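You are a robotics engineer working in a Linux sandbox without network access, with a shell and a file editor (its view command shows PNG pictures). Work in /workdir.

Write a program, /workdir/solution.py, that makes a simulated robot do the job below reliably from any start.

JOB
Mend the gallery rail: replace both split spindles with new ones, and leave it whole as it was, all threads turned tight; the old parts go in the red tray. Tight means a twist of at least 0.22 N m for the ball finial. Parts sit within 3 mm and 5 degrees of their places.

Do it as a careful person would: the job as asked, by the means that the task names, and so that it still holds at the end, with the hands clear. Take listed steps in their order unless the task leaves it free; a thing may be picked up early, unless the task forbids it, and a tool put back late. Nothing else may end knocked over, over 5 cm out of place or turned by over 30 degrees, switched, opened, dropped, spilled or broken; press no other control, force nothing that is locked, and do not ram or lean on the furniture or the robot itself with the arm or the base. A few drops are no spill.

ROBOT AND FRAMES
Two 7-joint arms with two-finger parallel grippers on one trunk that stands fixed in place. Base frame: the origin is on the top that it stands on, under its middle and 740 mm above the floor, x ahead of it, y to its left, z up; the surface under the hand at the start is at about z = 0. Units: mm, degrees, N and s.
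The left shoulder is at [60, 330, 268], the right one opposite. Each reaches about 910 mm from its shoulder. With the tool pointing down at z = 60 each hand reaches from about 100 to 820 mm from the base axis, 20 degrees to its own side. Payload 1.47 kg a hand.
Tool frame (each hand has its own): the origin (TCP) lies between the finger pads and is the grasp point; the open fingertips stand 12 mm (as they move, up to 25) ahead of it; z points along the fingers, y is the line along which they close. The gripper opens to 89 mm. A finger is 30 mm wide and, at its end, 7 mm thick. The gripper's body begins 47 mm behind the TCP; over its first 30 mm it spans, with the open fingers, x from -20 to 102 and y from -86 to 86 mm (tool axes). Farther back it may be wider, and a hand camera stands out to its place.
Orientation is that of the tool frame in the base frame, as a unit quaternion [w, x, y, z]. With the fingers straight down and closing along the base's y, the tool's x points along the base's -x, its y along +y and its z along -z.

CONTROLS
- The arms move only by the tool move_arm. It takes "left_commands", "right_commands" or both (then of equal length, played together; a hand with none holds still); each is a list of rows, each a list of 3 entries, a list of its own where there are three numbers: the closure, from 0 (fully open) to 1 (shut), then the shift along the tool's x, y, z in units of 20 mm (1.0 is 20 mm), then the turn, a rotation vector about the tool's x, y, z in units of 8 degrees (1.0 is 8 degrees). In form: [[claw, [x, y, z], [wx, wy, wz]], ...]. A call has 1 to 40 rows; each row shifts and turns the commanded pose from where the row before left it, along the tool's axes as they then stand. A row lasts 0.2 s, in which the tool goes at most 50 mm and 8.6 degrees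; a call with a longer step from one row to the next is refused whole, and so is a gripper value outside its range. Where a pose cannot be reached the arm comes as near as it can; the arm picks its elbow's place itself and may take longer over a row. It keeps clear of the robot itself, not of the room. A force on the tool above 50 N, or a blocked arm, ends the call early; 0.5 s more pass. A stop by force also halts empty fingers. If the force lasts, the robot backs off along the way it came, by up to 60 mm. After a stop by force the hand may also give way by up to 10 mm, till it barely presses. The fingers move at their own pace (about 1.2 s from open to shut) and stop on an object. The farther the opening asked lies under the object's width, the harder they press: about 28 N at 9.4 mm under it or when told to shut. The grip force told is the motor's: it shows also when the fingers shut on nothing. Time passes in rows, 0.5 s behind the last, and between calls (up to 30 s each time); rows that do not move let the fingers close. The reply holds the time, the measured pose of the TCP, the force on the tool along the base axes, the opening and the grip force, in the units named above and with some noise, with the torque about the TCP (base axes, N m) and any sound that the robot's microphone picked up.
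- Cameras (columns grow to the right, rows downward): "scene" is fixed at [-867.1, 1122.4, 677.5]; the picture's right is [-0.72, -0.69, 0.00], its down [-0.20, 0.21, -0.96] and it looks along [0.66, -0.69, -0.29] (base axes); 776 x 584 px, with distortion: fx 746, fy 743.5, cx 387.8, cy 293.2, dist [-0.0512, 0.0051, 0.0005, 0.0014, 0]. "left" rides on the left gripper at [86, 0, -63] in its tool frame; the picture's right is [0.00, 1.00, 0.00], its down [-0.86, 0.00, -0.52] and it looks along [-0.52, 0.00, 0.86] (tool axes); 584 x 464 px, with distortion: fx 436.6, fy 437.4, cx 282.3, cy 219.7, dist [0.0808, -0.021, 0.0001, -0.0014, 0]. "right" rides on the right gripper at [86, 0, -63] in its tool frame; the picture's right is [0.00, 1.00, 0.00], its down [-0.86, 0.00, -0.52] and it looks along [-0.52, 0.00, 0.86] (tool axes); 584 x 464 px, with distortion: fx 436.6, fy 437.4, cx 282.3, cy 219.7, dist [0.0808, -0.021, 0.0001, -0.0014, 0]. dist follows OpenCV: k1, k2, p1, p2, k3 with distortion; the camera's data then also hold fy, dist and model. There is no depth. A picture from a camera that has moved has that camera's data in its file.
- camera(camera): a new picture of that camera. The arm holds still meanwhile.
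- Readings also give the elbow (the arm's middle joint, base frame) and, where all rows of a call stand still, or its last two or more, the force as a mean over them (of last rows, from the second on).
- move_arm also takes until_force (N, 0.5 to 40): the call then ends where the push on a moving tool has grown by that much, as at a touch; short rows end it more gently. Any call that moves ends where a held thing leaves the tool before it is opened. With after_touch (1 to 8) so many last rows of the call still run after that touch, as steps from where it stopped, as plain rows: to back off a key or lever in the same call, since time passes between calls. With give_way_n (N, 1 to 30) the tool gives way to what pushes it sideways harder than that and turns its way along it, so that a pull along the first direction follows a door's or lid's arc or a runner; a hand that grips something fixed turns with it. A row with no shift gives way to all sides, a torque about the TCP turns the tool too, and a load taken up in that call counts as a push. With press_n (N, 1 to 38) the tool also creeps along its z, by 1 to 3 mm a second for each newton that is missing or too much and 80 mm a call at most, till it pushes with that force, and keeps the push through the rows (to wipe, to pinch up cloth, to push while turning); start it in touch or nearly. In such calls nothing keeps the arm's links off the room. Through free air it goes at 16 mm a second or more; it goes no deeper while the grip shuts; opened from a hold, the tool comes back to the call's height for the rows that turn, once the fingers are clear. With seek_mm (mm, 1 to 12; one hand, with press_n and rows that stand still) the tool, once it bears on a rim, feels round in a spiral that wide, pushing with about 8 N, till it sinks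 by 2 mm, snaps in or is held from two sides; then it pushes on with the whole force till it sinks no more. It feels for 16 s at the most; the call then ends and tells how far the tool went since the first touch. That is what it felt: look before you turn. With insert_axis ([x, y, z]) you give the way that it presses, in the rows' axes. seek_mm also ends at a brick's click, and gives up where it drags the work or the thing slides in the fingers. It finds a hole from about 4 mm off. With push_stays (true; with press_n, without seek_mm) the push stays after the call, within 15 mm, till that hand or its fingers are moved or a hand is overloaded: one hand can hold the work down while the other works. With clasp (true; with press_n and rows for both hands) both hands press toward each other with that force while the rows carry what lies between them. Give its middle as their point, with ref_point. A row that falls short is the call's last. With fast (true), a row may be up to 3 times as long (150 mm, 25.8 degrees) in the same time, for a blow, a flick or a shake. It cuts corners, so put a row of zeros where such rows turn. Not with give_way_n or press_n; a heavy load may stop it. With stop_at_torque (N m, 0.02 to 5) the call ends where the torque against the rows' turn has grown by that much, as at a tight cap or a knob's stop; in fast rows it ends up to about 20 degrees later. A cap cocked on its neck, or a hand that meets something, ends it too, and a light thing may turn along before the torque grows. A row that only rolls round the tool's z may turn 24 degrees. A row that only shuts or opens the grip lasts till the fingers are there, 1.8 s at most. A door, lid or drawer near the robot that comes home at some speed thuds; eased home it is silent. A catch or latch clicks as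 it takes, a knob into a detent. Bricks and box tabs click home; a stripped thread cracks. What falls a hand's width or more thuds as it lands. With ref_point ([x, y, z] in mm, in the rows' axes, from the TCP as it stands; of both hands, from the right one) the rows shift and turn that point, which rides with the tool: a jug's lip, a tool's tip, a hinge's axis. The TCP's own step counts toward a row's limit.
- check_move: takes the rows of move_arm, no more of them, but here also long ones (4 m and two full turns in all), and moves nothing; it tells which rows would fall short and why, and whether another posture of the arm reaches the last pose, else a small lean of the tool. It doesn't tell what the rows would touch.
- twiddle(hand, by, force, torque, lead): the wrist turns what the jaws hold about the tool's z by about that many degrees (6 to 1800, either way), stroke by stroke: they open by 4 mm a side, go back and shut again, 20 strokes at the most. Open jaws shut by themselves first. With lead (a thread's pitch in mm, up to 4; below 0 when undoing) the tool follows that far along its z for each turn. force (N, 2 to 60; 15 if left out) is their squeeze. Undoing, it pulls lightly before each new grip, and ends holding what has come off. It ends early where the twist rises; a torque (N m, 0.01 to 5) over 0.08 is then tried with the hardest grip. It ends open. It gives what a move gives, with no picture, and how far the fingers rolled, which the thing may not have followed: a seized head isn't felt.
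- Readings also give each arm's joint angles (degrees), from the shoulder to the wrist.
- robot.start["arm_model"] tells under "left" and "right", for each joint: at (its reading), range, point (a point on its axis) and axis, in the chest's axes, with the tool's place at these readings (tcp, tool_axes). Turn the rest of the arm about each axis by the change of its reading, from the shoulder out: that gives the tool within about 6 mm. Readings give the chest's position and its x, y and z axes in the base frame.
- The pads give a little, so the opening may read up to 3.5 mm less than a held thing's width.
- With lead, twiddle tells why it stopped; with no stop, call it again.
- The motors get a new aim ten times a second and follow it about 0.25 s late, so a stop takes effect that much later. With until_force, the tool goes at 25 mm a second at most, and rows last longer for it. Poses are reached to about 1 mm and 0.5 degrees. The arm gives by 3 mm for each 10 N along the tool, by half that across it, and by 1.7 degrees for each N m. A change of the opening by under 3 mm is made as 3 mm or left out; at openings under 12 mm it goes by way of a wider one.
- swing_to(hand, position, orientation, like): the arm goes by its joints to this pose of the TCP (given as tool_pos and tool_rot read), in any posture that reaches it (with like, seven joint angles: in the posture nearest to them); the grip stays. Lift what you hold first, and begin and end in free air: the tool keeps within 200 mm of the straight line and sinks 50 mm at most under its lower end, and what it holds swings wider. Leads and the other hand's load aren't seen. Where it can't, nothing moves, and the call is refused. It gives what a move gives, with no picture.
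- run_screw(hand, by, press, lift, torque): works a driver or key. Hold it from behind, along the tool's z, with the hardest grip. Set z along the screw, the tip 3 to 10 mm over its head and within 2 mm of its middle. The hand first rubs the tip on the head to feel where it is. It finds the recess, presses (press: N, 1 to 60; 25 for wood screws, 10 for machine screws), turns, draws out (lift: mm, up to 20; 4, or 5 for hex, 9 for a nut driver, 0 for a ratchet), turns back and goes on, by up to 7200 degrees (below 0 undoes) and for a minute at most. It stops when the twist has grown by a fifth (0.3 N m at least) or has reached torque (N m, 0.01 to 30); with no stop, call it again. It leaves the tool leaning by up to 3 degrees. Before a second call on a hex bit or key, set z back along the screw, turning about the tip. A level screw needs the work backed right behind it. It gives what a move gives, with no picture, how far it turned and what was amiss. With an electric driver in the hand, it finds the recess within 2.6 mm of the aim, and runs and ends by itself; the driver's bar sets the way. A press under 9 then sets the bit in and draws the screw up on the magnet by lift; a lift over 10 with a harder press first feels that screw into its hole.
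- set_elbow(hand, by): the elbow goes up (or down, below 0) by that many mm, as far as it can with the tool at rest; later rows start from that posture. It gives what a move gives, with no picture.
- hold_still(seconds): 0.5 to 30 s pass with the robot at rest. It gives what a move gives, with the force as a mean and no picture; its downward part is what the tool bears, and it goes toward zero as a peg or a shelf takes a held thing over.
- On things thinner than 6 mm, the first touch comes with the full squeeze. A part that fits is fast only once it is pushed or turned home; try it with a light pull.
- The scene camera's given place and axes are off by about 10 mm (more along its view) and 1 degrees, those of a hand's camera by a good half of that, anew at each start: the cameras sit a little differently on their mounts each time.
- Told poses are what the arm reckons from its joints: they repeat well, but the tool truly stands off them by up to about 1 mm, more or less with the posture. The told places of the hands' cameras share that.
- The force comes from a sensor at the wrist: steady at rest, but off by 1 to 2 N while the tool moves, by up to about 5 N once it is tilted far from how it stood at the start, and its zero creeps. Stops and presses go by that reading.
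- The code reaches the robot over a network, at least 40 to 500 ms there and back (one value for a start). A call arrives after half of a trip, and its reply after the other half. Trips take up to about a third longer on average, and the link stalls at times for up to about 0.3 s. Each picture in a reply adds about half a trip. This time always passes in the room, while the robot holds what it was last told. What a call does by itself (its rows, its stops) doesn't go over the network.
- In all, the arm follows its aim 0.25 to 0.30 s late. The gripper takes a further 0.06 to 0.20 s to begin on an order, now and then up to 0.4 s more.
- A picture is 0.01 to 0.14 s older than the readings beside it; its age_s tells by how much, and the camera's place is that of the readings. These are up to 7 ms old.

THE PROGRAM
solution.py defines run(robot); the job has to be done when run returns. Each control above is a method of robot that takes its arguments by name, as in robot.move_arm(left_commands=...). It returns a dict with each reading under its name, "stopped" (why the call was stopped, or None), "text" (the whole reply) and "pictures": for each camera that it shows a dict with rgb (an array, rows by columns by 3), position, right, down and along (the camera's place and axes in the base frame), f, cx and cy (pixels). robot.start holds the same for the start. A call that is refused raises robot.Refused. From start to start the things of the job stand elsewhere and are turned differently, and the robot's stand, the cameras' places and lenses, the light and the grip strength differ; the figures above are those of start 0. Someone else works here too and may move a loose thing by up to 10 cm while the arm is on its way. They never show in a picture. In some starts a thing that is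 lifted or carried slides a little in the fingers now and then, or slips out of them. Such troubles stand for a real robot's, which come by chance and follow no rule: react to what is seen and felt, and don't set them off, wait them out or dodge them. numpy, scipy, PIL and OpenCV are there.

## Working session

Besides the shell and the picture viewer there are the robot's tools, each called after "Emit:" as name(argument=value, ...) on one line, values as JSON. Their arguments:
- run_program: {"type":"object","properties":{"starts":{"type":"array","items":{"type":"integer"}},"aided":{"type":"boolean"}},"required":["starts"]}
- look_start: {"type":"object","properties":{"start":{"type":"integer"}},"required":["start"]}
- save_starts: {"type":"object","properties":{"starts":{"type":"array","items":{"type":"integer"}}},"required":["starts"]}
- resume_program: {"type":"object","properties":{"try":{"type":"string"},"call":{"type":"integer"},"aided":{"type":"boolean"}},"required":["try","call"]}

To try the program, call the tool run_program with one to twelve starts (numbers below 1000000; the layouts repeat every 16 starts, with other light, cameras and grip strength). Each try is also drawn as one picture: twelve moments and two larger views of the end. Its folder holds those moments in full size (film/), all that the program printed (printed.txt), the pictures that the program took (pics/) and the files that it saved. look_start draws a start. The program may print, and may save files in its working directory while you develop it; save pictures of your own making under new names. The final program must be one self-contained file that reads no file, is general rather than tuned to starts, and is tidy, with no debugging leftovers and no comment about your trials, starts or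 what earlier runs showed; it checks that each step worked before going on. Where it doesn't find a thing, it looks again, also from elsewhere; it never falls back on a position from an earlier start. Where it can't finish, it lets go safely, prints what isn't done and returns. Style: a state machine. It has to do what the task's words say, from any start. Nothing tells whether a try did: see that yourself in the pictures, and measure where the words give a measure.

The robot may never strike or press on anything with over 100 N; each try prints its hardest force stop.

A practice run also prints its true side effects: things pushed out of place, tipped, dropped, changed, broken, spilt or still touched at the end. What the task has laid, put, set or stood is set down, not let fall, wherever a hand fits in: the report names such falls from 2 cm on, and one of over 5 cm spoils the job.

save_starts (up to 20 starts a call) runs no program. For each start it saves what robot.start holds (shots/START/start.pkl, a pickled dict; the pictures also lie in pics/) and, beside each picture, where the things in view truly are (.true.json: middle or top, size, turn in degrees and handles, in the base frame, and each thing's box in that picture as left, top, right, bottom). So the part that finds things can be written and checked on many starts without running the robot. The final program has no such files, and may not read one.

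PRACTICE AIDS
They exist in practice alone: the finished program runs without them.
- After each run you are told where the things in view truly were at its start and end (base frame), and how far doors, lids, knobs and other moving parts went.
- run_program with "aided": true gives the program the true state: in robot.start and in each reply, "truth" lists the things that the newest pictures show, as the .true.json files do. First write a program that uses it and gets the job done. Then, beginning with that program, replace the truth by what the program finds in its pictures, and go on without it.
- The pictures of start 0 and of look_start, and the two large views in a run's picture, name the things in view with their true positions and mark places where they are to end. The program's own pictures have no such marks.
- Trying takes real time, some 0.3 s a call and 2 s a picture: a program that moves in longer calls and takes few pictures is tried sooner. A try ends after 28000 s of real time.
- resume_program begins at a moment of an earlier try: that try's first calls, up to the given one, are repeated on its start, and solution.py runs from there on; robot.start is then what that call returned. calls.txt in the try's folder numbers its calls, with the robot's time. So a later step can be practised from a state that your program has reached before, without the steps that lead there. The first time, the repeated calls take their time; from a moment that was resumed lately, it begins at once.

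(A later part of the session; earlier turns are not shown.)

Emit:
run_program(starts=[412,413,414,415,416,417,418,419,420,421,423,424], aided=false)

```text
start 412: the program ran to its end; ended at 999 s after 481 calls; force stops 0; side effects: none; picture: runs/048_start412/film.png
truly, at the start (base frame, mm): turned spindle middle [205.0, 240.0, 67.0], turned -90.0 degrees; turned spindle middle [242.0, 403.0, 65.0], turned -90.0 degrees; turned spindle middle [205.0, 130.0, 67.0], turned -90.0 degrees; turned spindle middle [205.0, -35.0, 67.0], turned -90.0 degrees; turned spindle middle [205.0, -90.0, 67.0], turned -90.0 degrees; handrail middle [205.0, 75.0, 122.0], turned -90.0 degrees; ball finial middle [205.0, 75.0, 157.0], turned -90.0 degrees; split spindle middle [205.0, 185.0, 67.0], turned -90.0 degrees; split spindle middle [205.0, 20.0, 67.0], turned -90.0 degrees; rail leaflet middle [606.0, -100.0, 133.0], turned -94.0 degrees; gallery rail base middle [205.0, 75.0, 72.0], turned -90.0 degrees; red tray middle [275.0, -245.0, 20.0], turned -90.0 degrees
truly, at the end (base frame, mm): turned spindle middle [205.0, 240.0, 67.0], turned -90.0 degrees; turned spindle middle [206.0, 20.0, 67.0], turned 75.0 degrees; turned spindle middle [206.0, 130.0, 67.0], turned -90.0 degrees; turned spindle middle [205.0, 185.0, 67.0], turned -90.0 degrees; turned spindle middle [206.0, -35.0, 67.0], turned -90.0 degrees; turned spindle middle [206.0, -90.0, 67.0], turned -90.0 degrees; handrail middle [205.0, 75.0, 122.0], turned -90.0 degrees; ball finial middle [206.0, 75.0, 157.0], turned -65.0 degrees; split spindle middle [286.0, -216.0, 15.0], turned 89.0 degrees; split spindle middle [282.0, -266.0, 15.0], turned 91.0 degrees; scrap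 tray top [275.0, -245.0, 4.0], turned -90.0 degrees; red tray middle [275.0, -245.0, 20.0], turned -90.0 degrees
truly, parts that move: near roller conveyor number twenty-seven roller turns from 0 (shut) to 360 (open) degrees: 0 at the start, 0 to 0 on the way, 0 at the end
SEAT_SPINDLE: the spindle slipped out of the left hand
The rail is mended.

start 413: the program ran to its end; ended at 895 s after 442 calls; force stops 0; side effects: none; picture: runs/048_start413/film.png
truly, at the start (base frame, mm): turned spindle middle [205.0, 240.0, 67.0], turned -90.0 degrees; turned spindle middle [242.0, 403.0, 65.0], turned -90.0 degrees; turned spindle middle [205.0, 130.0, 67.0], turned -90.0 degrees; turned spindle middle [242.0, 347.0, 65.0], turned -90.0 degrees; turned spindle middle [205.0, -35.0, 67.0], turned -90.0 degrees; turned spindle middle [205.0, -90.0, 67.0], turned -90.0 degrees; handrail middle [205.0, 75.0, 122.0], turned -90.0 degrees; ball finial middle [205.0, 75.0, 157.0], turned -90.0 degrees; split spindle middle [205.0, 185.0, 67.0], turned -90.0 degrees; split spindle middle [205.0, 20.0, 67.0], turned -90.0 degrees; scrap tray top [275.0, -245.0, 4.0], turned -90.0 degrees; rail leaflet middle [578.0, -108.0, 133.0], turned -93.0 degrees; gallery rail base middle [205.0, 75.0, 72.0], turned -90.0 degrees; red tray middle [275.0, -245.0, 20.0], turned -90.0 degrees
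truly, at the end (base frame, mm): turned spindle middle [204.0, 240.0, 67.0], turned -90.0 degrees; turned spindle middle [205.0, 20.0, 67.0], turned -90.0 degrees; turned spindle middle [205.0, 130.0, 67.0], turned -90.0 degrees; turned spindle middle [205.0, 186.0, 67.0], turned -90.0 degrees; turned spindle middle [205.0, -35.0, 67.0], turned -90.0 degrees; turned spindle middle [206.0, -90.0, 67.0], turned -90.0 degrees; handrail middle [205.0, 75.0, 122.0], turned -90.0 degrees; ball finial middle [205.0, 75.0, 157.0], turned -49.0 degrees; split spindle middle [282.0, -227.0, 15.0], turned 90.0 degrees; split spindle middle [282.0, -274.0, 15.0], turned 91.0 degrees; scrap tray top [275.0, -245.0, 4.0], turned -90.0 degrees; red tray middle [275.0, -245.0, 20.0], turned -90.0 degrees
truly, parts that move: near roller conveyor number twenty-seven roller turns from 0 (shut) to 360 (open) degrees: 0 at the start, 0 to 0 on the way, 0 at the end
GRASP: the finial is not where it was
The rail is mended.

start 414: the program ran to its end; ended at 880 s after 386 calls; force stops 0; side effects: none; picture: runs/048_start414/film.png
truly, at the start (base frame, mm): turned spindle middle [205.0, 240.0, 67.0], turned -90.0 degrees; turned spindle middle [242.0, 403.0, 65.0], turned -90.0 degrees; turned spindle middle [205.0, 130.0, 67.0], turned -90.0 degrees; turned spindle middle [242.0, 347.0, 65.0], turned -90.0 degrees; turned spindle middle [205.0, -35.0, 67.0], turned -90.0 degrees; turned spindle middle [205.0, -90.0, 67.0], turned -90.0 degrees; handrail middle [205.0, 75.0, 122.0], turned -90.0 degrees; ball finial middle [205.0, 75.0, 157.0], turned -90.0 degrees; split spindle middle [205.0, 185.0, 67.0], turned -90.0 degrees; split spindle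 middle [205.0, 20.0, 67.0], turned -90.0 degrees; scrap tray top [275.0, -245.0, 4.0], turned -90.0 degrees; rail leaflet middle [524.0, -206.0, 133.0], turned -89.0 degrees; red tray middle [275.0, -245.0, 20.0], turned -90.0 degrees; gallery rail base middle [205.0, 75.0, 72.0], turned -90.0 degrees
truly, at the end (base frame, mm): turned spindle middle [205.0, 241.0, 67.0], turned -90.0 degrees; turned spindle middle [206.0, 20.0, 67.0], turned -90.0 degrees; turned spindle middle [205.0, 131.0, 67.0], turned -90.0 degrees; turned spindle middle [206.0, 186.0, 67.0], turned -89.0 degrees; turned spindle middle [205.0, -34.0, 67.0], turned -90.0 degrees; turned spindle middle [205.0, -89.0, 67.0], turned -90.0 degrees; handrail middle [205.0, 75.0, 122.0], turned -90.0 degrees; ball finial middle [205.0, 76.0, 157.0], turned -67.0 degrees; split spindle middle [280.0, -223.0, 15.0], turned 91.0 degrees; split spindle middle [280.0, -261.0, 15.0], turned 90.0 degrees; scrap tray top [275.0, -245.0, 4.0], turned -90.0 degrees; red tray middle [275.0, -245.0, 20.0], turned -90.0 degrees; rail leaflet middle [524.0, -206.0, 133.0], turned -89.0 degrees
truly, parts that move: near roller conveyor number twenty-seven roller turns from 0 (shut) to 360 (open) degrees: 0 at the start, 0 to 0 on the way, 0 at the end
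The rail is mended.

start 415: the program ran to its end; ended at 990 s after 424 calls; force stops 0; side effects: none; picture: runs/048_start415/film.png
truly, at the start (base frame, mm): turned spindle middle [205.0, 240.0, 67.0], turned -90.0 degrees; turned spindle middle [205.0, 130.0, 67.0], turned -90.0 degrees; turned spindle middle [242.0, 347.0, 65.0], turned -90.0 degrees; turned spindle middle [205.0, -35.0, 67.0], turned -90.0 degrees; turned spindle middle [205.0, -90.0, 67.0], turned -90.0 degrees; handrail middle [205.0, 75.0, 122.0], turned -90.0 degrees; ball finial middle [205.0, 75.0, 157.0], turned -90.0 degrees; split spindle middle [205.0, 185.0, 67.0], turned -90.0 degrees; split spindle middle [205.0, 20.0, 67.0], turned -90.0 degrees; scrap tray top [275.0, -245.0, 4.0], turned -90.0 degrees; rail leaflet middle [548.0, -165.0, 133.0], turned -75.0 degrees; red tray middle [275.0, -245.0, 20.0], turned -90.0 degrees; gallery rail base middle [205.0, 75.0, 72.0], turned -90.0 degrees
truly, at the end (base frame, mm): turned spindle middle [205.0, 241.0, 67.0], turned -90.0 degrees; turned spindle middle [205.0, 21.0, 67.0], turned -90.0 degrees; turned spindle middle [205.0, 131.0, 67.0], turned -90.0 degrees; turned spindle middle [205.0, 185.0, 67.0], turned -90.0 degrees; turned spindle middle [205.0, -34.0, 67.0], turned -90.0 degrees; turned spindle middle [205.0, -89.0, 67.0], turned -90.0 degrees; handrail middle [205.0, 75.0, 122.0], turned -90.0 degrees; ball finial middle [205.0, 76.0, 157.0], turned -49.0 degrees; split spindle middle [284.0, -220.0, 15.0], turned 91.0 degrees; split spindle middle [282.0, -261.0, 15.0], turned 91.0 degrees; scrap tray top [275.0, -245.0, 4.0], turned -90.0 degrees; red tray middle [275.0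, -245.0, 20.0], turned -90.0 degrees
truly, parts that move: near roller conveyor number twenty-seven roller turns from 0 (shut) to 360 (open) degrees: 0 at the start, 0 to 0 on the way, 0 at the end
PARK: the handrail slipped out of the left hand
The rail is mended.

start 416: the program ran to its end; ended at 965 s after 377 calls; force stops 0; side effects: none; picture: runs/048_start416/film.png
truly, at the start (base frame, mm): turned spindle middle [205.0, 140.0, 67.0], turned -90.0 degrees; turned spindle middle [242.0, 303.0, 65.0], turned -90.0 degrees; turned spindle middle [205.0, 30.0, 67.0], turned -90.0 degrees; turned spindle middle [242.0, 247.0, 65.0], turned -90.0 degrees; turned spindle middle [205.0, -135.0, 67.0], turned -90.0 degrees; turned spindle middle [205.0, -190.0, 67.0], turned -90.0 degrees; handrail middle [205.0, -25.0, 122.0], turned -90.0 degrees; ball finial middle [205.0, -25.0, 157.0], turned -90.0 degrees; split spindle middle [205.0, 85.0, 67.0], turned -90.0 degrees; split spindle middle [205.0, -80.0, 67.0], turned -90.0 degrees; rail leaflet middle [522.0, -345.0, 133.0], turned -79.0 degrees; red tray middle [275.0, -345.0, 20.0], turned -90.0 degrees; gallery rail base middle [205.0, -25.0, 72.0], turned -90.0 degrees
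truly, at the end (base frame, mm): turned spindle middle [205.0, 141.0, 67.0], turned -90.0 degrees; turned spindle middle [205.0, -80.0, 67.0], turned -90.0 degrees; turned spindle middle [205.0, 31.0, 67.0], turned -90.0 degrees; turned spindle middle [205.0, 86.0, 67.0], turned -90.0 degrees; turned spindle middle [205.0, -135.0, 67.0], turned -90.0 degrees; turned spindle middle [205.0, -190.0, 67.0], turned -90.0 degrees; handrail middle [205.0, -25.0, 122.0], turned -90.0 degrees; ball finial middle [205.0, -24.0, 157.0], turned -67.0 degrees; split spindle middle [279.0, -332.0, 15.0], turned 91.0 degrees; split spindle middle [282.0, -369.0, 15.0], turned 89.0 degrees; scrap tray top [275.0, -345.0, 4.0], turned -90.0 degrees; rail leaflet middle [522.0, -345.0, 133.0], turned -79.0 degrees; red tray middle [275.0, -345.0, 20.0], turned -90.0 degrees
truly, parts that move: near roller conveyor number twenty-seven roller turns from 0 (shut) to 360 (open) degrees: 0 at the start, 0 to 0 on the way, 0 at the end
The rail is mended.

start 417: the program ran to its end; ended at 866 s after 377 calls; force stops 0; side effects: none; picture: runs/048_start417/film.png
truly, at the start (base frame, mm): turned spindle middle [205.0, 140.0, 67.0], turned -90.0 degrees; turned spindle middle [242.0, 303.0, 65.0], turned -90.0 degrees; turned spindle middle [205.0, 30.0, 67.0], turned -90.0 degrees; turned spindle middle [242.0, 247.0, 65.0], turned -90.0 degrees; turned spindle middle [205.0, -135.0, 67.0], turned -90.0 degrees; turned spindle middle [205.0, -190.0, 67.0], turned -90.0 degrees; handrail middle [205.0, -25.0, 122.0], turned -90.0 degrees; ball finial middle [205.0, -25.0, 157.0], turned -90.0 degrees; split spindle middle [205.0, 85.0, 67.0], turned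 -90.0 degrees; split spindle middle [205.0, -80.0, 67.0], turned -90.0 degrees; scrap tray top [275.0, -345.0, 4.0], turned -90.0 degrees; rail leaflet middle [529.0, -299.0, 133.0], turned -94.0 degrees; red tray middle [275.0, -345.0, 20.0], turned -90.0 degrees; gallery rail base middle [205.0, -25.0, 72.0], turned -90.0 degrees
truly, at the end (base frame, mm): turned spindle middle [206.0, 140.0, 67.0], turned -91.0 degrees; turned spindle middle [205.0, -80.0, 67.0], turned -90.0 degrees; turned spindle middle [205.0, 30.0, 67.0], turned -91.0 degrees; turned spindle middle [206.0, 85.0, 67.0], turned -90.0 degrees; turned spindle middle [205.0, -135.0, 67.0], turned -90.0 degrees; turned spindle middle [205.0, -190.0, 67.0], turned -90.0 degrees; handrail middle [206.0, -25.0, 122.0], turned -90.0 degrees; ball finial middle [205.0, -25.0, 157.0], turned -65.0 degrees; split spindle middle [283.0, -322.0, 15.0], turned 89.0 degrees; split spindle middle [281.0, -366.0, 15.0], turned 89.0 degrees; scrap tray top [275.0, -345.0, 4.0], turned -90.0 degrees; red tray middle [275.0, -345.0, 20.0], turned -90.0 degrees; rail leaflet middle [529.0, -299.0, 133.0], turned -94.0 degrees
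truly, parts that move: near roller conveyor number twenty-seven roller turns from 0 (shut) to 360 (open) degrees: 0 at the start, 0 to 0 on the way, 0 at the end
The rail is mended.

start 418: the program ran to its end; ended at 972 s after 441 calls; force stops 0; side effects: none; picture: runs/048_start418/film.png
truly, at the start (base frame, mm): turned spindle middle [205.0, 240.0, 67.0], turned -90.0 degrees; turned spindle middle [242.0, 403.0, 65.0], turned -90.0 degrees; turned spindle middle [205.0, 130.0, 67.0], turned -90.0 degrees; turned spindle middle [242.0, 347.0, 65.0], turned -90.0 degrees; turned spindle middle [205.0, -35.0, 67.0], turned -90.0 degrees; turned spindle middle [205.0, -90.0, 67.0], turned -90.0 degrees; handrail middle [205.0, 75.0, 122.0], turned -90.0 degrees; ball finial middle [205.0, 75.0, 157.0], turned -90.0 degrees; split spindle middle [205.0, 185.0, 67.0], turned -90.0 degrees; split spindle middle [205.0, 20.0, 67.0], turned -90.0 degrees; scrap tray top [275.0, -245.0, 4.0], turned -90.0 degrees; red tray middle [275.0, -245.0, 20.0], turned -90.0 degrees; gallery rail base middle [205.0, 75.0, 72.0], turned -90.0 degrees; rail leaflet middle [602.0, -294.0, 133.0], turned -94.0 degrees
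truly, at the end (base frame, mm): turned spindle middle [206.0, 241.0, 67.0], turned -90.0 degrees; turned spindle middle [205.0, 21.0, 67.0], turned -90.0 degrees; turned spindle middle [205.0, 131.0, 67.0], turned -91.0 degrees; turned spindle middle [206.0, 186.0, 67.0], turned -90.0 degrees; turned spindle middle [205.0, -34.0, 67.0], turned -90.0 degrees; turned spindle middle [205.0, -89.0, 67.0], turned -91.0 degrees; handrail middle [205.0, 75.0, 122.0], turned -90.0 degrees; ball finial middle [205.0, 75.0, 157.0], turned -82.0 degrees; split spindle middle [281.0, -226.0, 15.0], turned 90.0 degrees; split spindle middle [281.0, -272.0, 15.0], turned 90.0 degrees; scrap tray top [275.0, -245.0, 4.0], turned -90.0 degrees; red tray middle [275.0, -245.0, 20.0], turned -90.0 degrees
truly, parts that move: near roller conveyor number twenty-seven roller turns from 0 (shut) to 360 (open) degrees: 0 at the start, 0 to 0 on the way, 0 at the end
GRASP: the finial is not where it was
The rail is mended.

start 419: the program ran to its end; ended at 981 s after 385 calls; force stops 0; side effects: none; picture: runs/048_start419/film.png
truly, at the start (base frame, mm): turned spindle middle [205.0, 240.0, 67.0], turned -90.0 degrees; turned spindle middle [242.0, 403.0, 65.0], turned -90.0 degrees; turned spindle middle [205.0, 130.0, 67.0], turned -90.0 degrees; turned spindle middle [242.0, 347.0, 65.0], turned -90.0 degrees; turned spindle middle [205.0, -35.0, 67.0], turned -90.0 degrees; turned spindle middle [205.0, -90.0, 67.0], turned -90.0 degrees; handrail middle [205.0, 75.0, 122.0], turned -90.0 degrees; ball finial middle [205.0, 75.0, 157.0], turned -90.0 degrees; split spindle middle [205.0, 185.0, 67.0], turned -90.0 degrees; split spindle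 middle [205.0, 20.0, 67.0], turned -90.0 degrees; scrap tray top [275.0, -245.0, 4.0], turned -90.0 degrees; rail leaflet middle [557.0, -134.0, 133.0], turned -89.0 degrees; gallery rail base middle [205.0, 75.0, 72.0], turned -90.0 degrees
truly, at the end (base frame, mm): turned spindle middle [205.0, 241.0, 67.0], turned -90.0 degrees; turned spindle middle [205.0, 20.0, 67.0], turned -90.0 degrees; turned spindle middle [205.0, 130.0, 67.0], turned -90.0 degrees; turned spindle middle [205.0, 185.0, 67.0], turned -90.0 degrees; turned spindle middle [205.0, -34.0, 67.0], turned -90.0 degrees; turned spindle middle [205.0, -90.0, 67.0], turned -90.0 degrees; handrail middle [205.0, 75.0, 122.0], turned -90.0 degrees; ball finial middle [205.0, 75.0, 157.0], turned -84.0 degrees; split spindle middle [279.0, -216.0, 15.0], turned 91.0 degrees; split spindle middle [286.0, -273.0, 15.0], turned 91.0 degrees; scrap tray top [275.0, -245.0, 4.0], turned -90.0 degrees; red tray middle [275.0, -245.0, 20.0], turned -90.0 degrees
truly, parts that move: near roller conveyor number twenty-seven roller turns from 0 (shut) to 360 (open) degrees: 0 at the start, 0 to 0 on the way, 0 at the end
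The rail is mended.

start 420: the program ran to its end; ended at 906 s after 384 calls; force stops 0; side effects: none; picture: runs/048_start420/film.png
truly, at the start (base frame, mm): turned spindle middle [242.0, 403.0, 65.0], turned -90.0 degrees; turned spindle middle [205.0, 130.0, 67.0], turned -90.0 degrees; turned spindle middle [242.0, 347.0, 65.0], turned -90.0 degrees; turned spindle middle [205.0, -35.0, 67.0], turned -90.0 degrees; turned spindle middle [205.0, -90.0, 67.0], turned -90.0 degrees; handrail middle [205.0, 75.0, 122.0], turned -90.0 degrees; ball finial middle [205.0, 75.0, 157.0], turned -90.0 degrees; split spindle middle [205.0, 185.0, 67.0], turned -90.0 degrees; split spindle middle [205.0, 20.0, 67.0], turned -90.0 degrees; rail leaflet middle [551.0, -217.0, 133.0], turned -107.0 degrees; red tray middle [275.0, -245.0, 20.0], turned -90.0 degrees; gallery rail base middle [205.0, 75.0, 72.0], turned -90.0 degrees
truly, at the end (base frame, mm): turned spindle middle [205.0, 240.0, 67.0], turned -90.0 degrees; turned spindle middle [205.0, 20.0, 67.0], turned -90.0 degrees; turned spindle middle [205.0, 130.0, 67.0], turned -90.0 degrees; turned spindle middle [205.0, 186.0, 67.0], turned -90.0 degrees; turned spindle middle [205.0, -34.0, 67.0], turned -90.0 degrees; turned spindle middle [205.0, -89.0, 67.0], turned -90.0 degrees; handrail middle [205.0, 75.0, 122.0], turned -90.0 degrees; ball finial middle [205.0, 75.0, 157.0], turned -47.0 degrees; split spindle middle [280.0, -215.0, 15.0], turned 90.0 degrees; split spindle middle [281.0, -274.0, 15.0], turned 91.0 degrees; scrap tray top [274.0, -245.0, 4.0], turned -90.0 degrees; red tray middle [274.0, -245.0, 20.0], turned -90.0 degrees
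truly, parts that move: near roller conveyor number twenty-seven roller turns from 0 (shut) to 360 (open) degrees: 0 at the start, 0 to 0 on the way, 0 at the end
The rail is mended.

start 421: the program ran to its end; ended at 964 s after 393 calls; force stops 0; side effects: none; picture: runs/048_start421/film.png
truly, at the start (base frame, mm): turned spindle middle [205.0, 240.0, 67.0], turned -90.0 degrees; turned spindle middle [242.0, 403.0, 65.0], turned -90.0 degrees; turned spindle middle [205.0, 130.0, 67.0], turned -90.0 degrees; turned spindle middle [242.0, 347.0, 65.0], turned -90.0 degrees; turned spindle middle [205.0, -35.0, 67.0], turned -90.0 degrees; turned spindle middle [205.0, -90.0, 67.0], turned -90.0 degrees; handrail middle [205.0, 75.0, 122.0], turned -90.0 degrees; ball finial middle [205.0, 75.0, 157.0], turned -90.0 degrees; split spindle middle [205.0, 185.0, 67.0], turned -90.0 degrees; split spindle middle [205.0, 20.0, 67.0], turned -90.0 degrees; scrap tray top [275.0, -245.0, 4.0], turned -90.0 degrees; rail leaflet middle [556.0, -185.0, 133.0], turned -92.0 degrees; gallery rail base middle [205.0, 75.0, 72.0], turned -90.0 degrees; red tray middle [275.0, -245.0, 20.0], turned -90.0 degrees
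truly, at the end (base frame, mm): turned spindle middle [205.0, 241.0, 67.0], turned -90.0 degrees; turned spindle middle [205.0, 20.0, 67.0], turned -90.0 degrees; turned spindle middle [205.0, 130.0, 67.0], turned -90.0 degrees; turned spindle middle [205.0, 186.0, 67.0], turned -90.0 degrees; turned spindle middle [205.0, -34.0, 67.0], turned -90.0 degrees; turned spindle middle [204.0, -89.0, 67.0], turned -90.0 degrees; handrail middle [204.0, 75.0, 122.0], turned -90.0 degrees; ball finial middle [205.0, 75.0, 157.0], turned -50.0 degrees; split spindle middle [278.0, -232.0, 15.0], turned 92.0 degrees; split spindle middle [285.0, -259.0, 15.0], turned 88.0 degrees; scrap tray top [275.0, -245.0, 4.0], turned -90.0 degrees; red tray middle [275.0, -245.0, 20.0], turned -90.0 degrees
truly, parts that move: near roller conveyor number twenty-seven roller turns from 0 (shut) to 360 (open) degrees: 0 at the start, 0 to 0 on the way, 0 at the end
The rail is mended.

start 423: the program ran to its end; ended at 965 s after 459 calls; force stops 0; side effects: none; picture: runs/048_start423/film.png
truly, at the start (base frame, mm): turned spindle middle [205.0, 240.0, 67.0], turned -90.0 degrees; turned spindle middle [242.0, 403.0, 65.0], turned -90.0 degrees; turned spindle middle [205.0, 130.0, 67.0], turned -90.0 degrees; turned spindle middle [242.0, 347.0, 65.0], turned -90.0 degrees; turned spindle middle [205.0, -35.0, 67.0], turned -90.0 degrees; turned spindle middle [205.0, -90.0, 67.0], turned -90.0 degrees; handrail middle [205.0, 75.0, 122.0], turned -90.0 degrees; ball finial middle [205.0, 75.0, 157.0], turned -90.0 degrees; split spindle middle [205.0, 185.0, 67.0], turned -90.0 degrees; split spindle middle [205.0, 20.0, 67.0], turned -90.0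 degrees; scrap tray top [275.0, -245.0, 4.0], turned -90.0 degrees; rail leaflet middle [507.0, -283.0, 133.0], turned -96.0 degrees; gallery rail base middle [205.0, 75.0, 72.0], turned -90.0 degrees; red tray middle [275.0, -245.0, 20.0], turned -90.0 degrees
truly, at the end (base frame, mm): turned spindle middle [205.0, 240.0, 67.0], turned -90.0 degrees; turned spindle middle [205.0, 21.0, 67.0], turned -90.0 degrees; turned spindle middle [205.0, 130.0, 67.0], turned -90.0 degrees; turned spindle middle [205.0, 186.0, 67.0], turned 76.0 degrees; turned spindle middle [205.0, -34.0, 67.0], turned -90.0 degrees; turned spindle middle [205.0, -90.0, 67.0], turned -90.0 degrees; handrail middle [205.0, 75.0, 122.0], turned -90.0 degrees; ball finial middle [205.0, 75.0, 157.0], turned -76.0 degrees; split spindle middle [282.0, -225.0, 15.0], turned 89.0 degrees; split spindle middle [281.0, -267.0, 15.0], turned 92.0 degrees; scrap tray top [275.0, -245.0, 4.0], turned -90.0 degrees; rail leaflet middle [507.0, -283.0, 133.0], turned -96.0 degrees; red tray middle [275.0, -245.0, 20.0], turned -90.0 degrees
truly, parts that move: near roller conveyor number twenty-seven roller turns from 0 (shut) to 360 (open) degrees: 0 at the start, 0 to 0 on the way, 0 at the end
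SEAT_SPINDLE: the spindle slipped out of the left hand
The rail is mended.

start 424: the program ran to its end; ended at 839 s after 383 calls; force stops 0; side effects: none; picture: runs/048_start424/film.png
truly, at the start (base frame, mm): turned spindle middle [205.0, 190.0, 67.0], turned -90.0 degrees; turned spindle middle [242.0, 353.0, 65.0], turned -90.0 degrees; turned spindle middle [205.0, 80.0, 67.0], turned -90.0 degrees; turned spindle middle [242.0, 297.0, 65.0], turned -90.0 degrees; turned spindle middle [205.0, -85.0, 67.0], turned -90.0 degrees; turned spindle middle [205.0, -140.0, 67.0], turned -90.0 degrees; handrail middle [205.0, 25.0, 122.0], turned -90.0 degrees; ball finial middle [205.0, 25.0, 157.0], turned -90.0 degrees; split spindle middle [205.0, 135.0, 67.0], turned -90.0 degrees; split spindle middle [205.0, -30.0, 67.0], turned -90.0 degrees; scrap tray top [275.0, -295.0, 4.0], turned -90.0 degrees; rail leaflet middle [528.0, -320.0, 133.0], turned -97.0 degrees; red tray middle [275.0, -295.0, 20.0], turned -90.0 degrees; gallery rail base middle [205.0, 25.0, 72.0], turned -90.0 degrees
truly, at the end (base frame, mm): turned spindle middle [206.0, 191.0, 67.0], turned -90.0 degrees; turned spindle middle [205.0, -30.0, 67.0], turned -90.0 degrees; turned spindle middle [205.0, 80.0, 67.0], turned -90.0 degrees; turned spindle middle [206.0, 135.0, 67.0], turned -90.0 degrees; turned spindle middle [205.0, -85.0, 67.0], turned -90.0 degrees; turned spindle middle [205.0, -140.0, 67.0], turned -90.0 degrees; handrail middle [206.0, 25.0, 122.0], turned -90.0 degrees; ball finial middle [205.0, 25.0, 157.0], turned -73.0 degrees; split spindle middle [282.0, -273.0, 15.0], turned 90.0 degrees; split spindle middle [281.0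, -319.0, 15.0], turned 91.0 degrees; scrap tray top [275.0, -295.0, 4.0], turned -90.0 degrees; rail leaflet middle [528.0, -320.0, 133.0], turned -97.0 degrees; red tray middle [275.0, -295.0, 20.0], turned -90.0 degrees
truly, parts that move: near roller conveyor number twenty-seven roller turns from 0 (shut) to 360 (open) degrees: 0 at the start, 0 to 0 on the way, 0 at the end
The rail is mended.
```

```bash
cd /workdir && cp dev/cand_048.py dev/good_048.py; grep -E "^\[(87[0-9]|88[0-9])\]" runs/047_start6/log.txt | sed 's/  */ /g' | cut -c1-150 | head; tail -22 runs/048_start412/calls.txt
```

```text
[872] move l [341.4 109.5 151.6] yaw -91 pitch -16 F [ 0.1 -0.4 0.3] o 53.2 q4,7 154.0 -77.0 
[872] look 107
[874] move l [341.4 100.7 84.9] yaw -90 pitch 0 F [ 0.3 -0.2 0.4] o 53.2 q4,7 150.0 -54.0 
[874] look 108
[874] measure True handrail/dark mid=[340.9 101. 10. ] lean=0.0 ERR=[-1.1 -0. 0. ] t0 cover 1.00
[875] move l [341.3 100.9 85.1] yaw -90 pitch -0 F [ 0.5 -0.2 0.5] o 53.2 q4,7 150.0 -54.0 
[877] move l [340.9 101. 70.1] yaw -90 pitch -0 F [ 0.3 -0.2 0.2] o 53.2 q4,7 150.0 -53.0 {'until_force': 8} 
[880] move l [340.9 101. 24.1] yaw -90 pitch -0 F [ 0.4 -0.3 0.1] o 53.2 q4,7 151.0 -48.0 {'until_force': 8} 
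[882] move l [341.1 100.9 24.3] yaw -90 pitch -0 F [-0.1 -0.2 0.8] o 38.8 q4,7 151.0 -48.0 
[882] look 109
460 816.3 s move_arm
461 817.5 s move_arm
462 818.4 s move_arm
463 886.9 s twiddle
464 887.7 s move_arm
465 953.2 s twiddle
466 954.0 s move_arm
467 978.7 s twiddle
468 980.0 s move_arm
469 981.6 s move_arm
470 981.8 s check_move
471 985.9 s move_arm
472 986.0 s camera
473 986.3 s check_move
474 988.1 s move_arm
475 988.3 s camera
476 991.3 s move_arm
477 995.0 s move_arm
478 995.9 s move_arm
479 996.8 s move_arm
480 997.6 s move_arm
481 998.5 s move_arm
```

View /workdir/runs/048_start412/film.png

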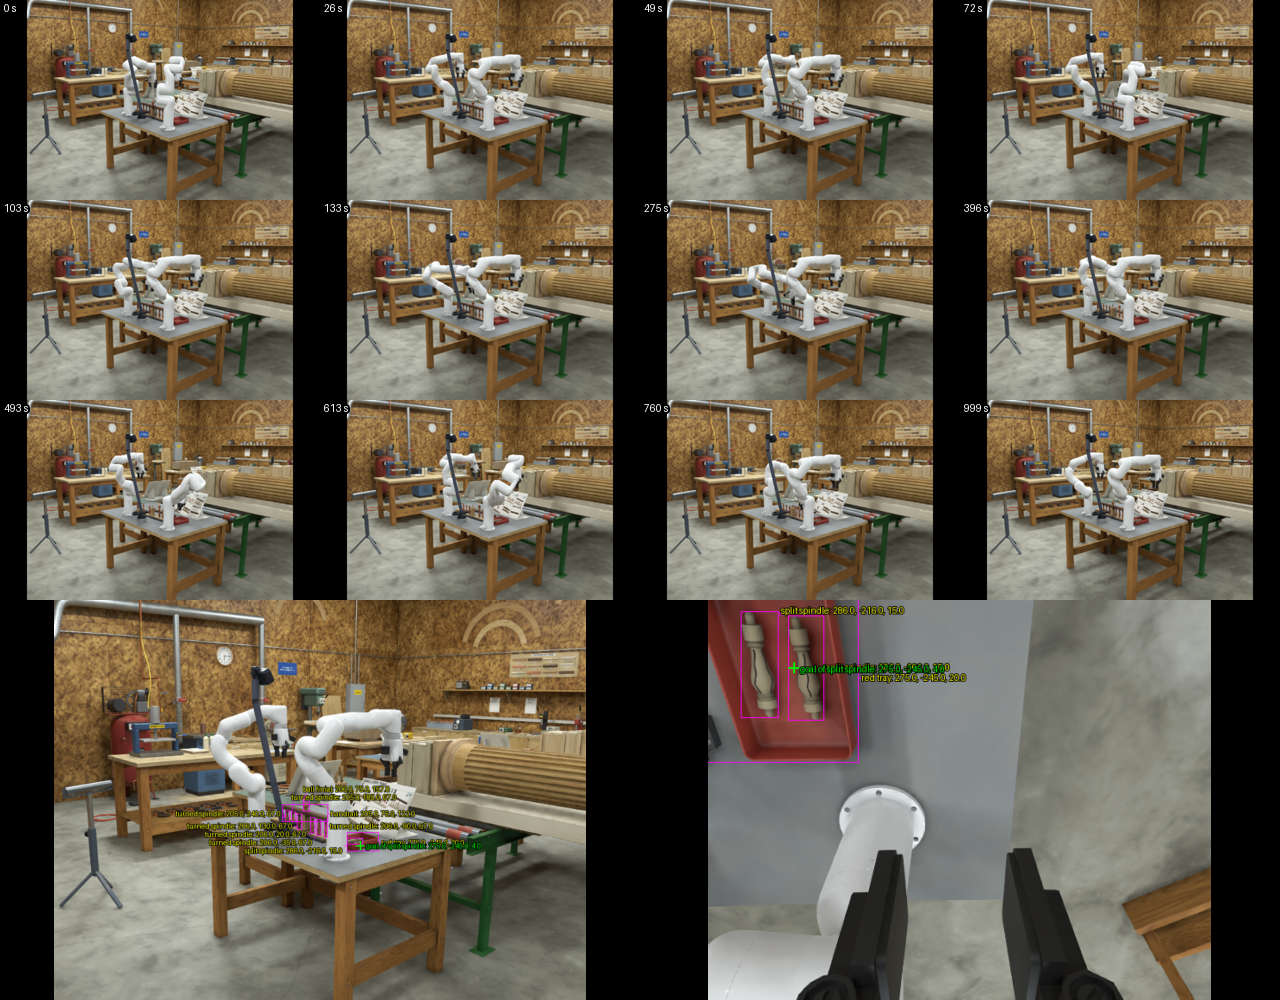

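```bash
cd /workdir && cat > solution.py <<'E'
import numpy as np
def run(robot):
    def step(claw, deg):
        r = robot.move_arm(left_commands=[[claw, [0, 0, 0], [0, 0, deg / 8]]] + [[claw, [0, 0, 0], [0, 0, 0]]] * 3)
        y = [t['yaw'] for t in r.get('truth', []) if t['name'] == 'ball finial']
        return r['left_ft_torque'][2], y
    print(robot.start['text'][-330:])
    zero = robot.hold_still(seconds=1)['left_ft_torque'][2]
    robot.move_arm(left_commands=[[1, [0, 0, 0], [0, 0, 0]]])
    out = []
    for k in range(12):
        t, y = step(1, 0.7)
        out.append((round(0.7 * (k + 1), 1), round(t - zero, 2), y))
        if abs(t - zero) > 0.36: break
    print('on', out)
    out = []
    for k in range(16):
        t, y = step(1, -1.5)
        out.append((-1.5 * (k + 1), round(t - zero, 2), y))
    print('off', out)
E
```

```text
(no output)
```

Emit:
resume_program(try="048_start412", call=467, aided=true)

```text
start 412: the program ran to its end; ended at 1011 s after 22 calls; force stops 0; side effects: gallery finial is still touched; picture: runs/049_start412/film.png
truly, at the start (base frame, mm): turned spindle middle [205.0, 240.0, 67.0], turned -90.0 degrees; turned spindle middle [242.0, 403.0, 65.0], turned -90.0 degrees; turned spindle middle [205.0, 130.0, 67.0], turned -90.0 degrees; turned spindle middle [205.0, -35.0, 67.0], turned -90.0 degrees; turned spindle middle [205.0, -90.0, 67.0], turned -90.0 degrees; handrail middle [205.0, 75.0, 122.0], turned -90.0 degrees; ball finial middle [205.0, 75.0, 157.0], turned -90.0 degrees; split spindle middle [205.0, 185.0, 67.0], turned -90.0 degrees; split spindle middle [205.0, 20.0, 67.0], turned -90.0 degrees; rail leaflet middle [606.0, -100.0, 133.0], turned -94.0 degrees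; gallery rail base middle [205.0, 75.0, 72.0], turned -90.0 degrees; red tray middle [275.0, -245.0, 20.0], turned -90.0 degrees
truly, at the end (base frame, mm): turned spindle middle [205.0, 240.0, 67.0], turned -90.0 degrees; turned spindle middle [206.0, 20.0, 67.0], turned 75.0 degrees; turned spindle middle [205.0, 130.0, 67.0], turned -90.0 degrees; turned spindle middle [205.0, 185.0, 67.0], turned -90.0 degrees; turned spindle middle [206.0, -35.0, 67.0], turned -90.0 degrees; turned spindle middle [206.0, -90.0, 67.0], turned -90.0 degrees; handrail middle [205.0, 75.0, 122.0], turned -90.0 degrees; ball finial middle [205.0, 75.0, 157.0], turned -43.0 degrees; split spindle middle [286.0, -216.0, 15.0], turned 89.0 degrees; split spindle middle [282.0, -266.0, 15.0], turned 91.0 degrees; scrap tray top [275.0, -245.0, 4.0], turned -90.0 degrees; gallery rail base middle [205.0, 75.0, 72.0], turned -90.0 degrees; red tray middle [275.0, -245.0, 20.0], turned -90.0 degrees; rail leaflet middle [606.0, -100.0, 133.0], turned -94.0 degrees
truly, parts that move: near roller conveyor number twenty-seven roller turns from 0 (shut) to 360 (open) degrees: 0 at the start, 0 to 0 on the way, 0 at the end
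pening: 31.9
right_grasp_force: 0.1
right_joint angles: [-11.8, -40.0, -6.3, 122.3, -4.1, 97.4, -17.2]
right_elbow: [-86.1, -305.1, 526.2]
chest position: [-0.1, 0.2, 267.9]
chest axes: [[1.0, 0.0, 0.0], [0.0, 1.0, 0.0], [0.0, 0.0, 1.0]]
fingers rolled: 41.0
strokes: 2
stopped: the twist at the wrist rose to the torque asked for
on [(0.7, 0.22, [-65.0]), (1.4, 0.32, [-65.0]), (2.1, 0.34, [-65.0]), (2.8, 0.38, [-66.0])]
off [(-1.5, -0.33, [-66.0]), (-3.0, -0.29, [-64.0]), (-4.5, -0.26, [-62.0]), (-6.0, -0.22, [-61.0]), (-7.5, -0.24, [-60.0]), (-9.0, -0.09, [-58.0]), (-10.5, -0.02, [-57.0]), (-12.0, -0.11, [-55.0]), (-13.5, -0.14, [-54.0]), (-15.0, -0.12, [-53.0]), (-16.5, -0.09, [-51.0]), (-18.0, -0.08, [-49.0]), (-19.5, -0.08, [-48.0]), (-21.0, -0.04, [-46.0]), (-22.5, -0.05, [-45.0]), (-24.0, -0.04, [-43.0])]
```

```bash
cd /workdir && cp dev/good_048.py solution.py && cmp solution.py runs/048_start412/solution.py && echo identical
```

```text
identical
```

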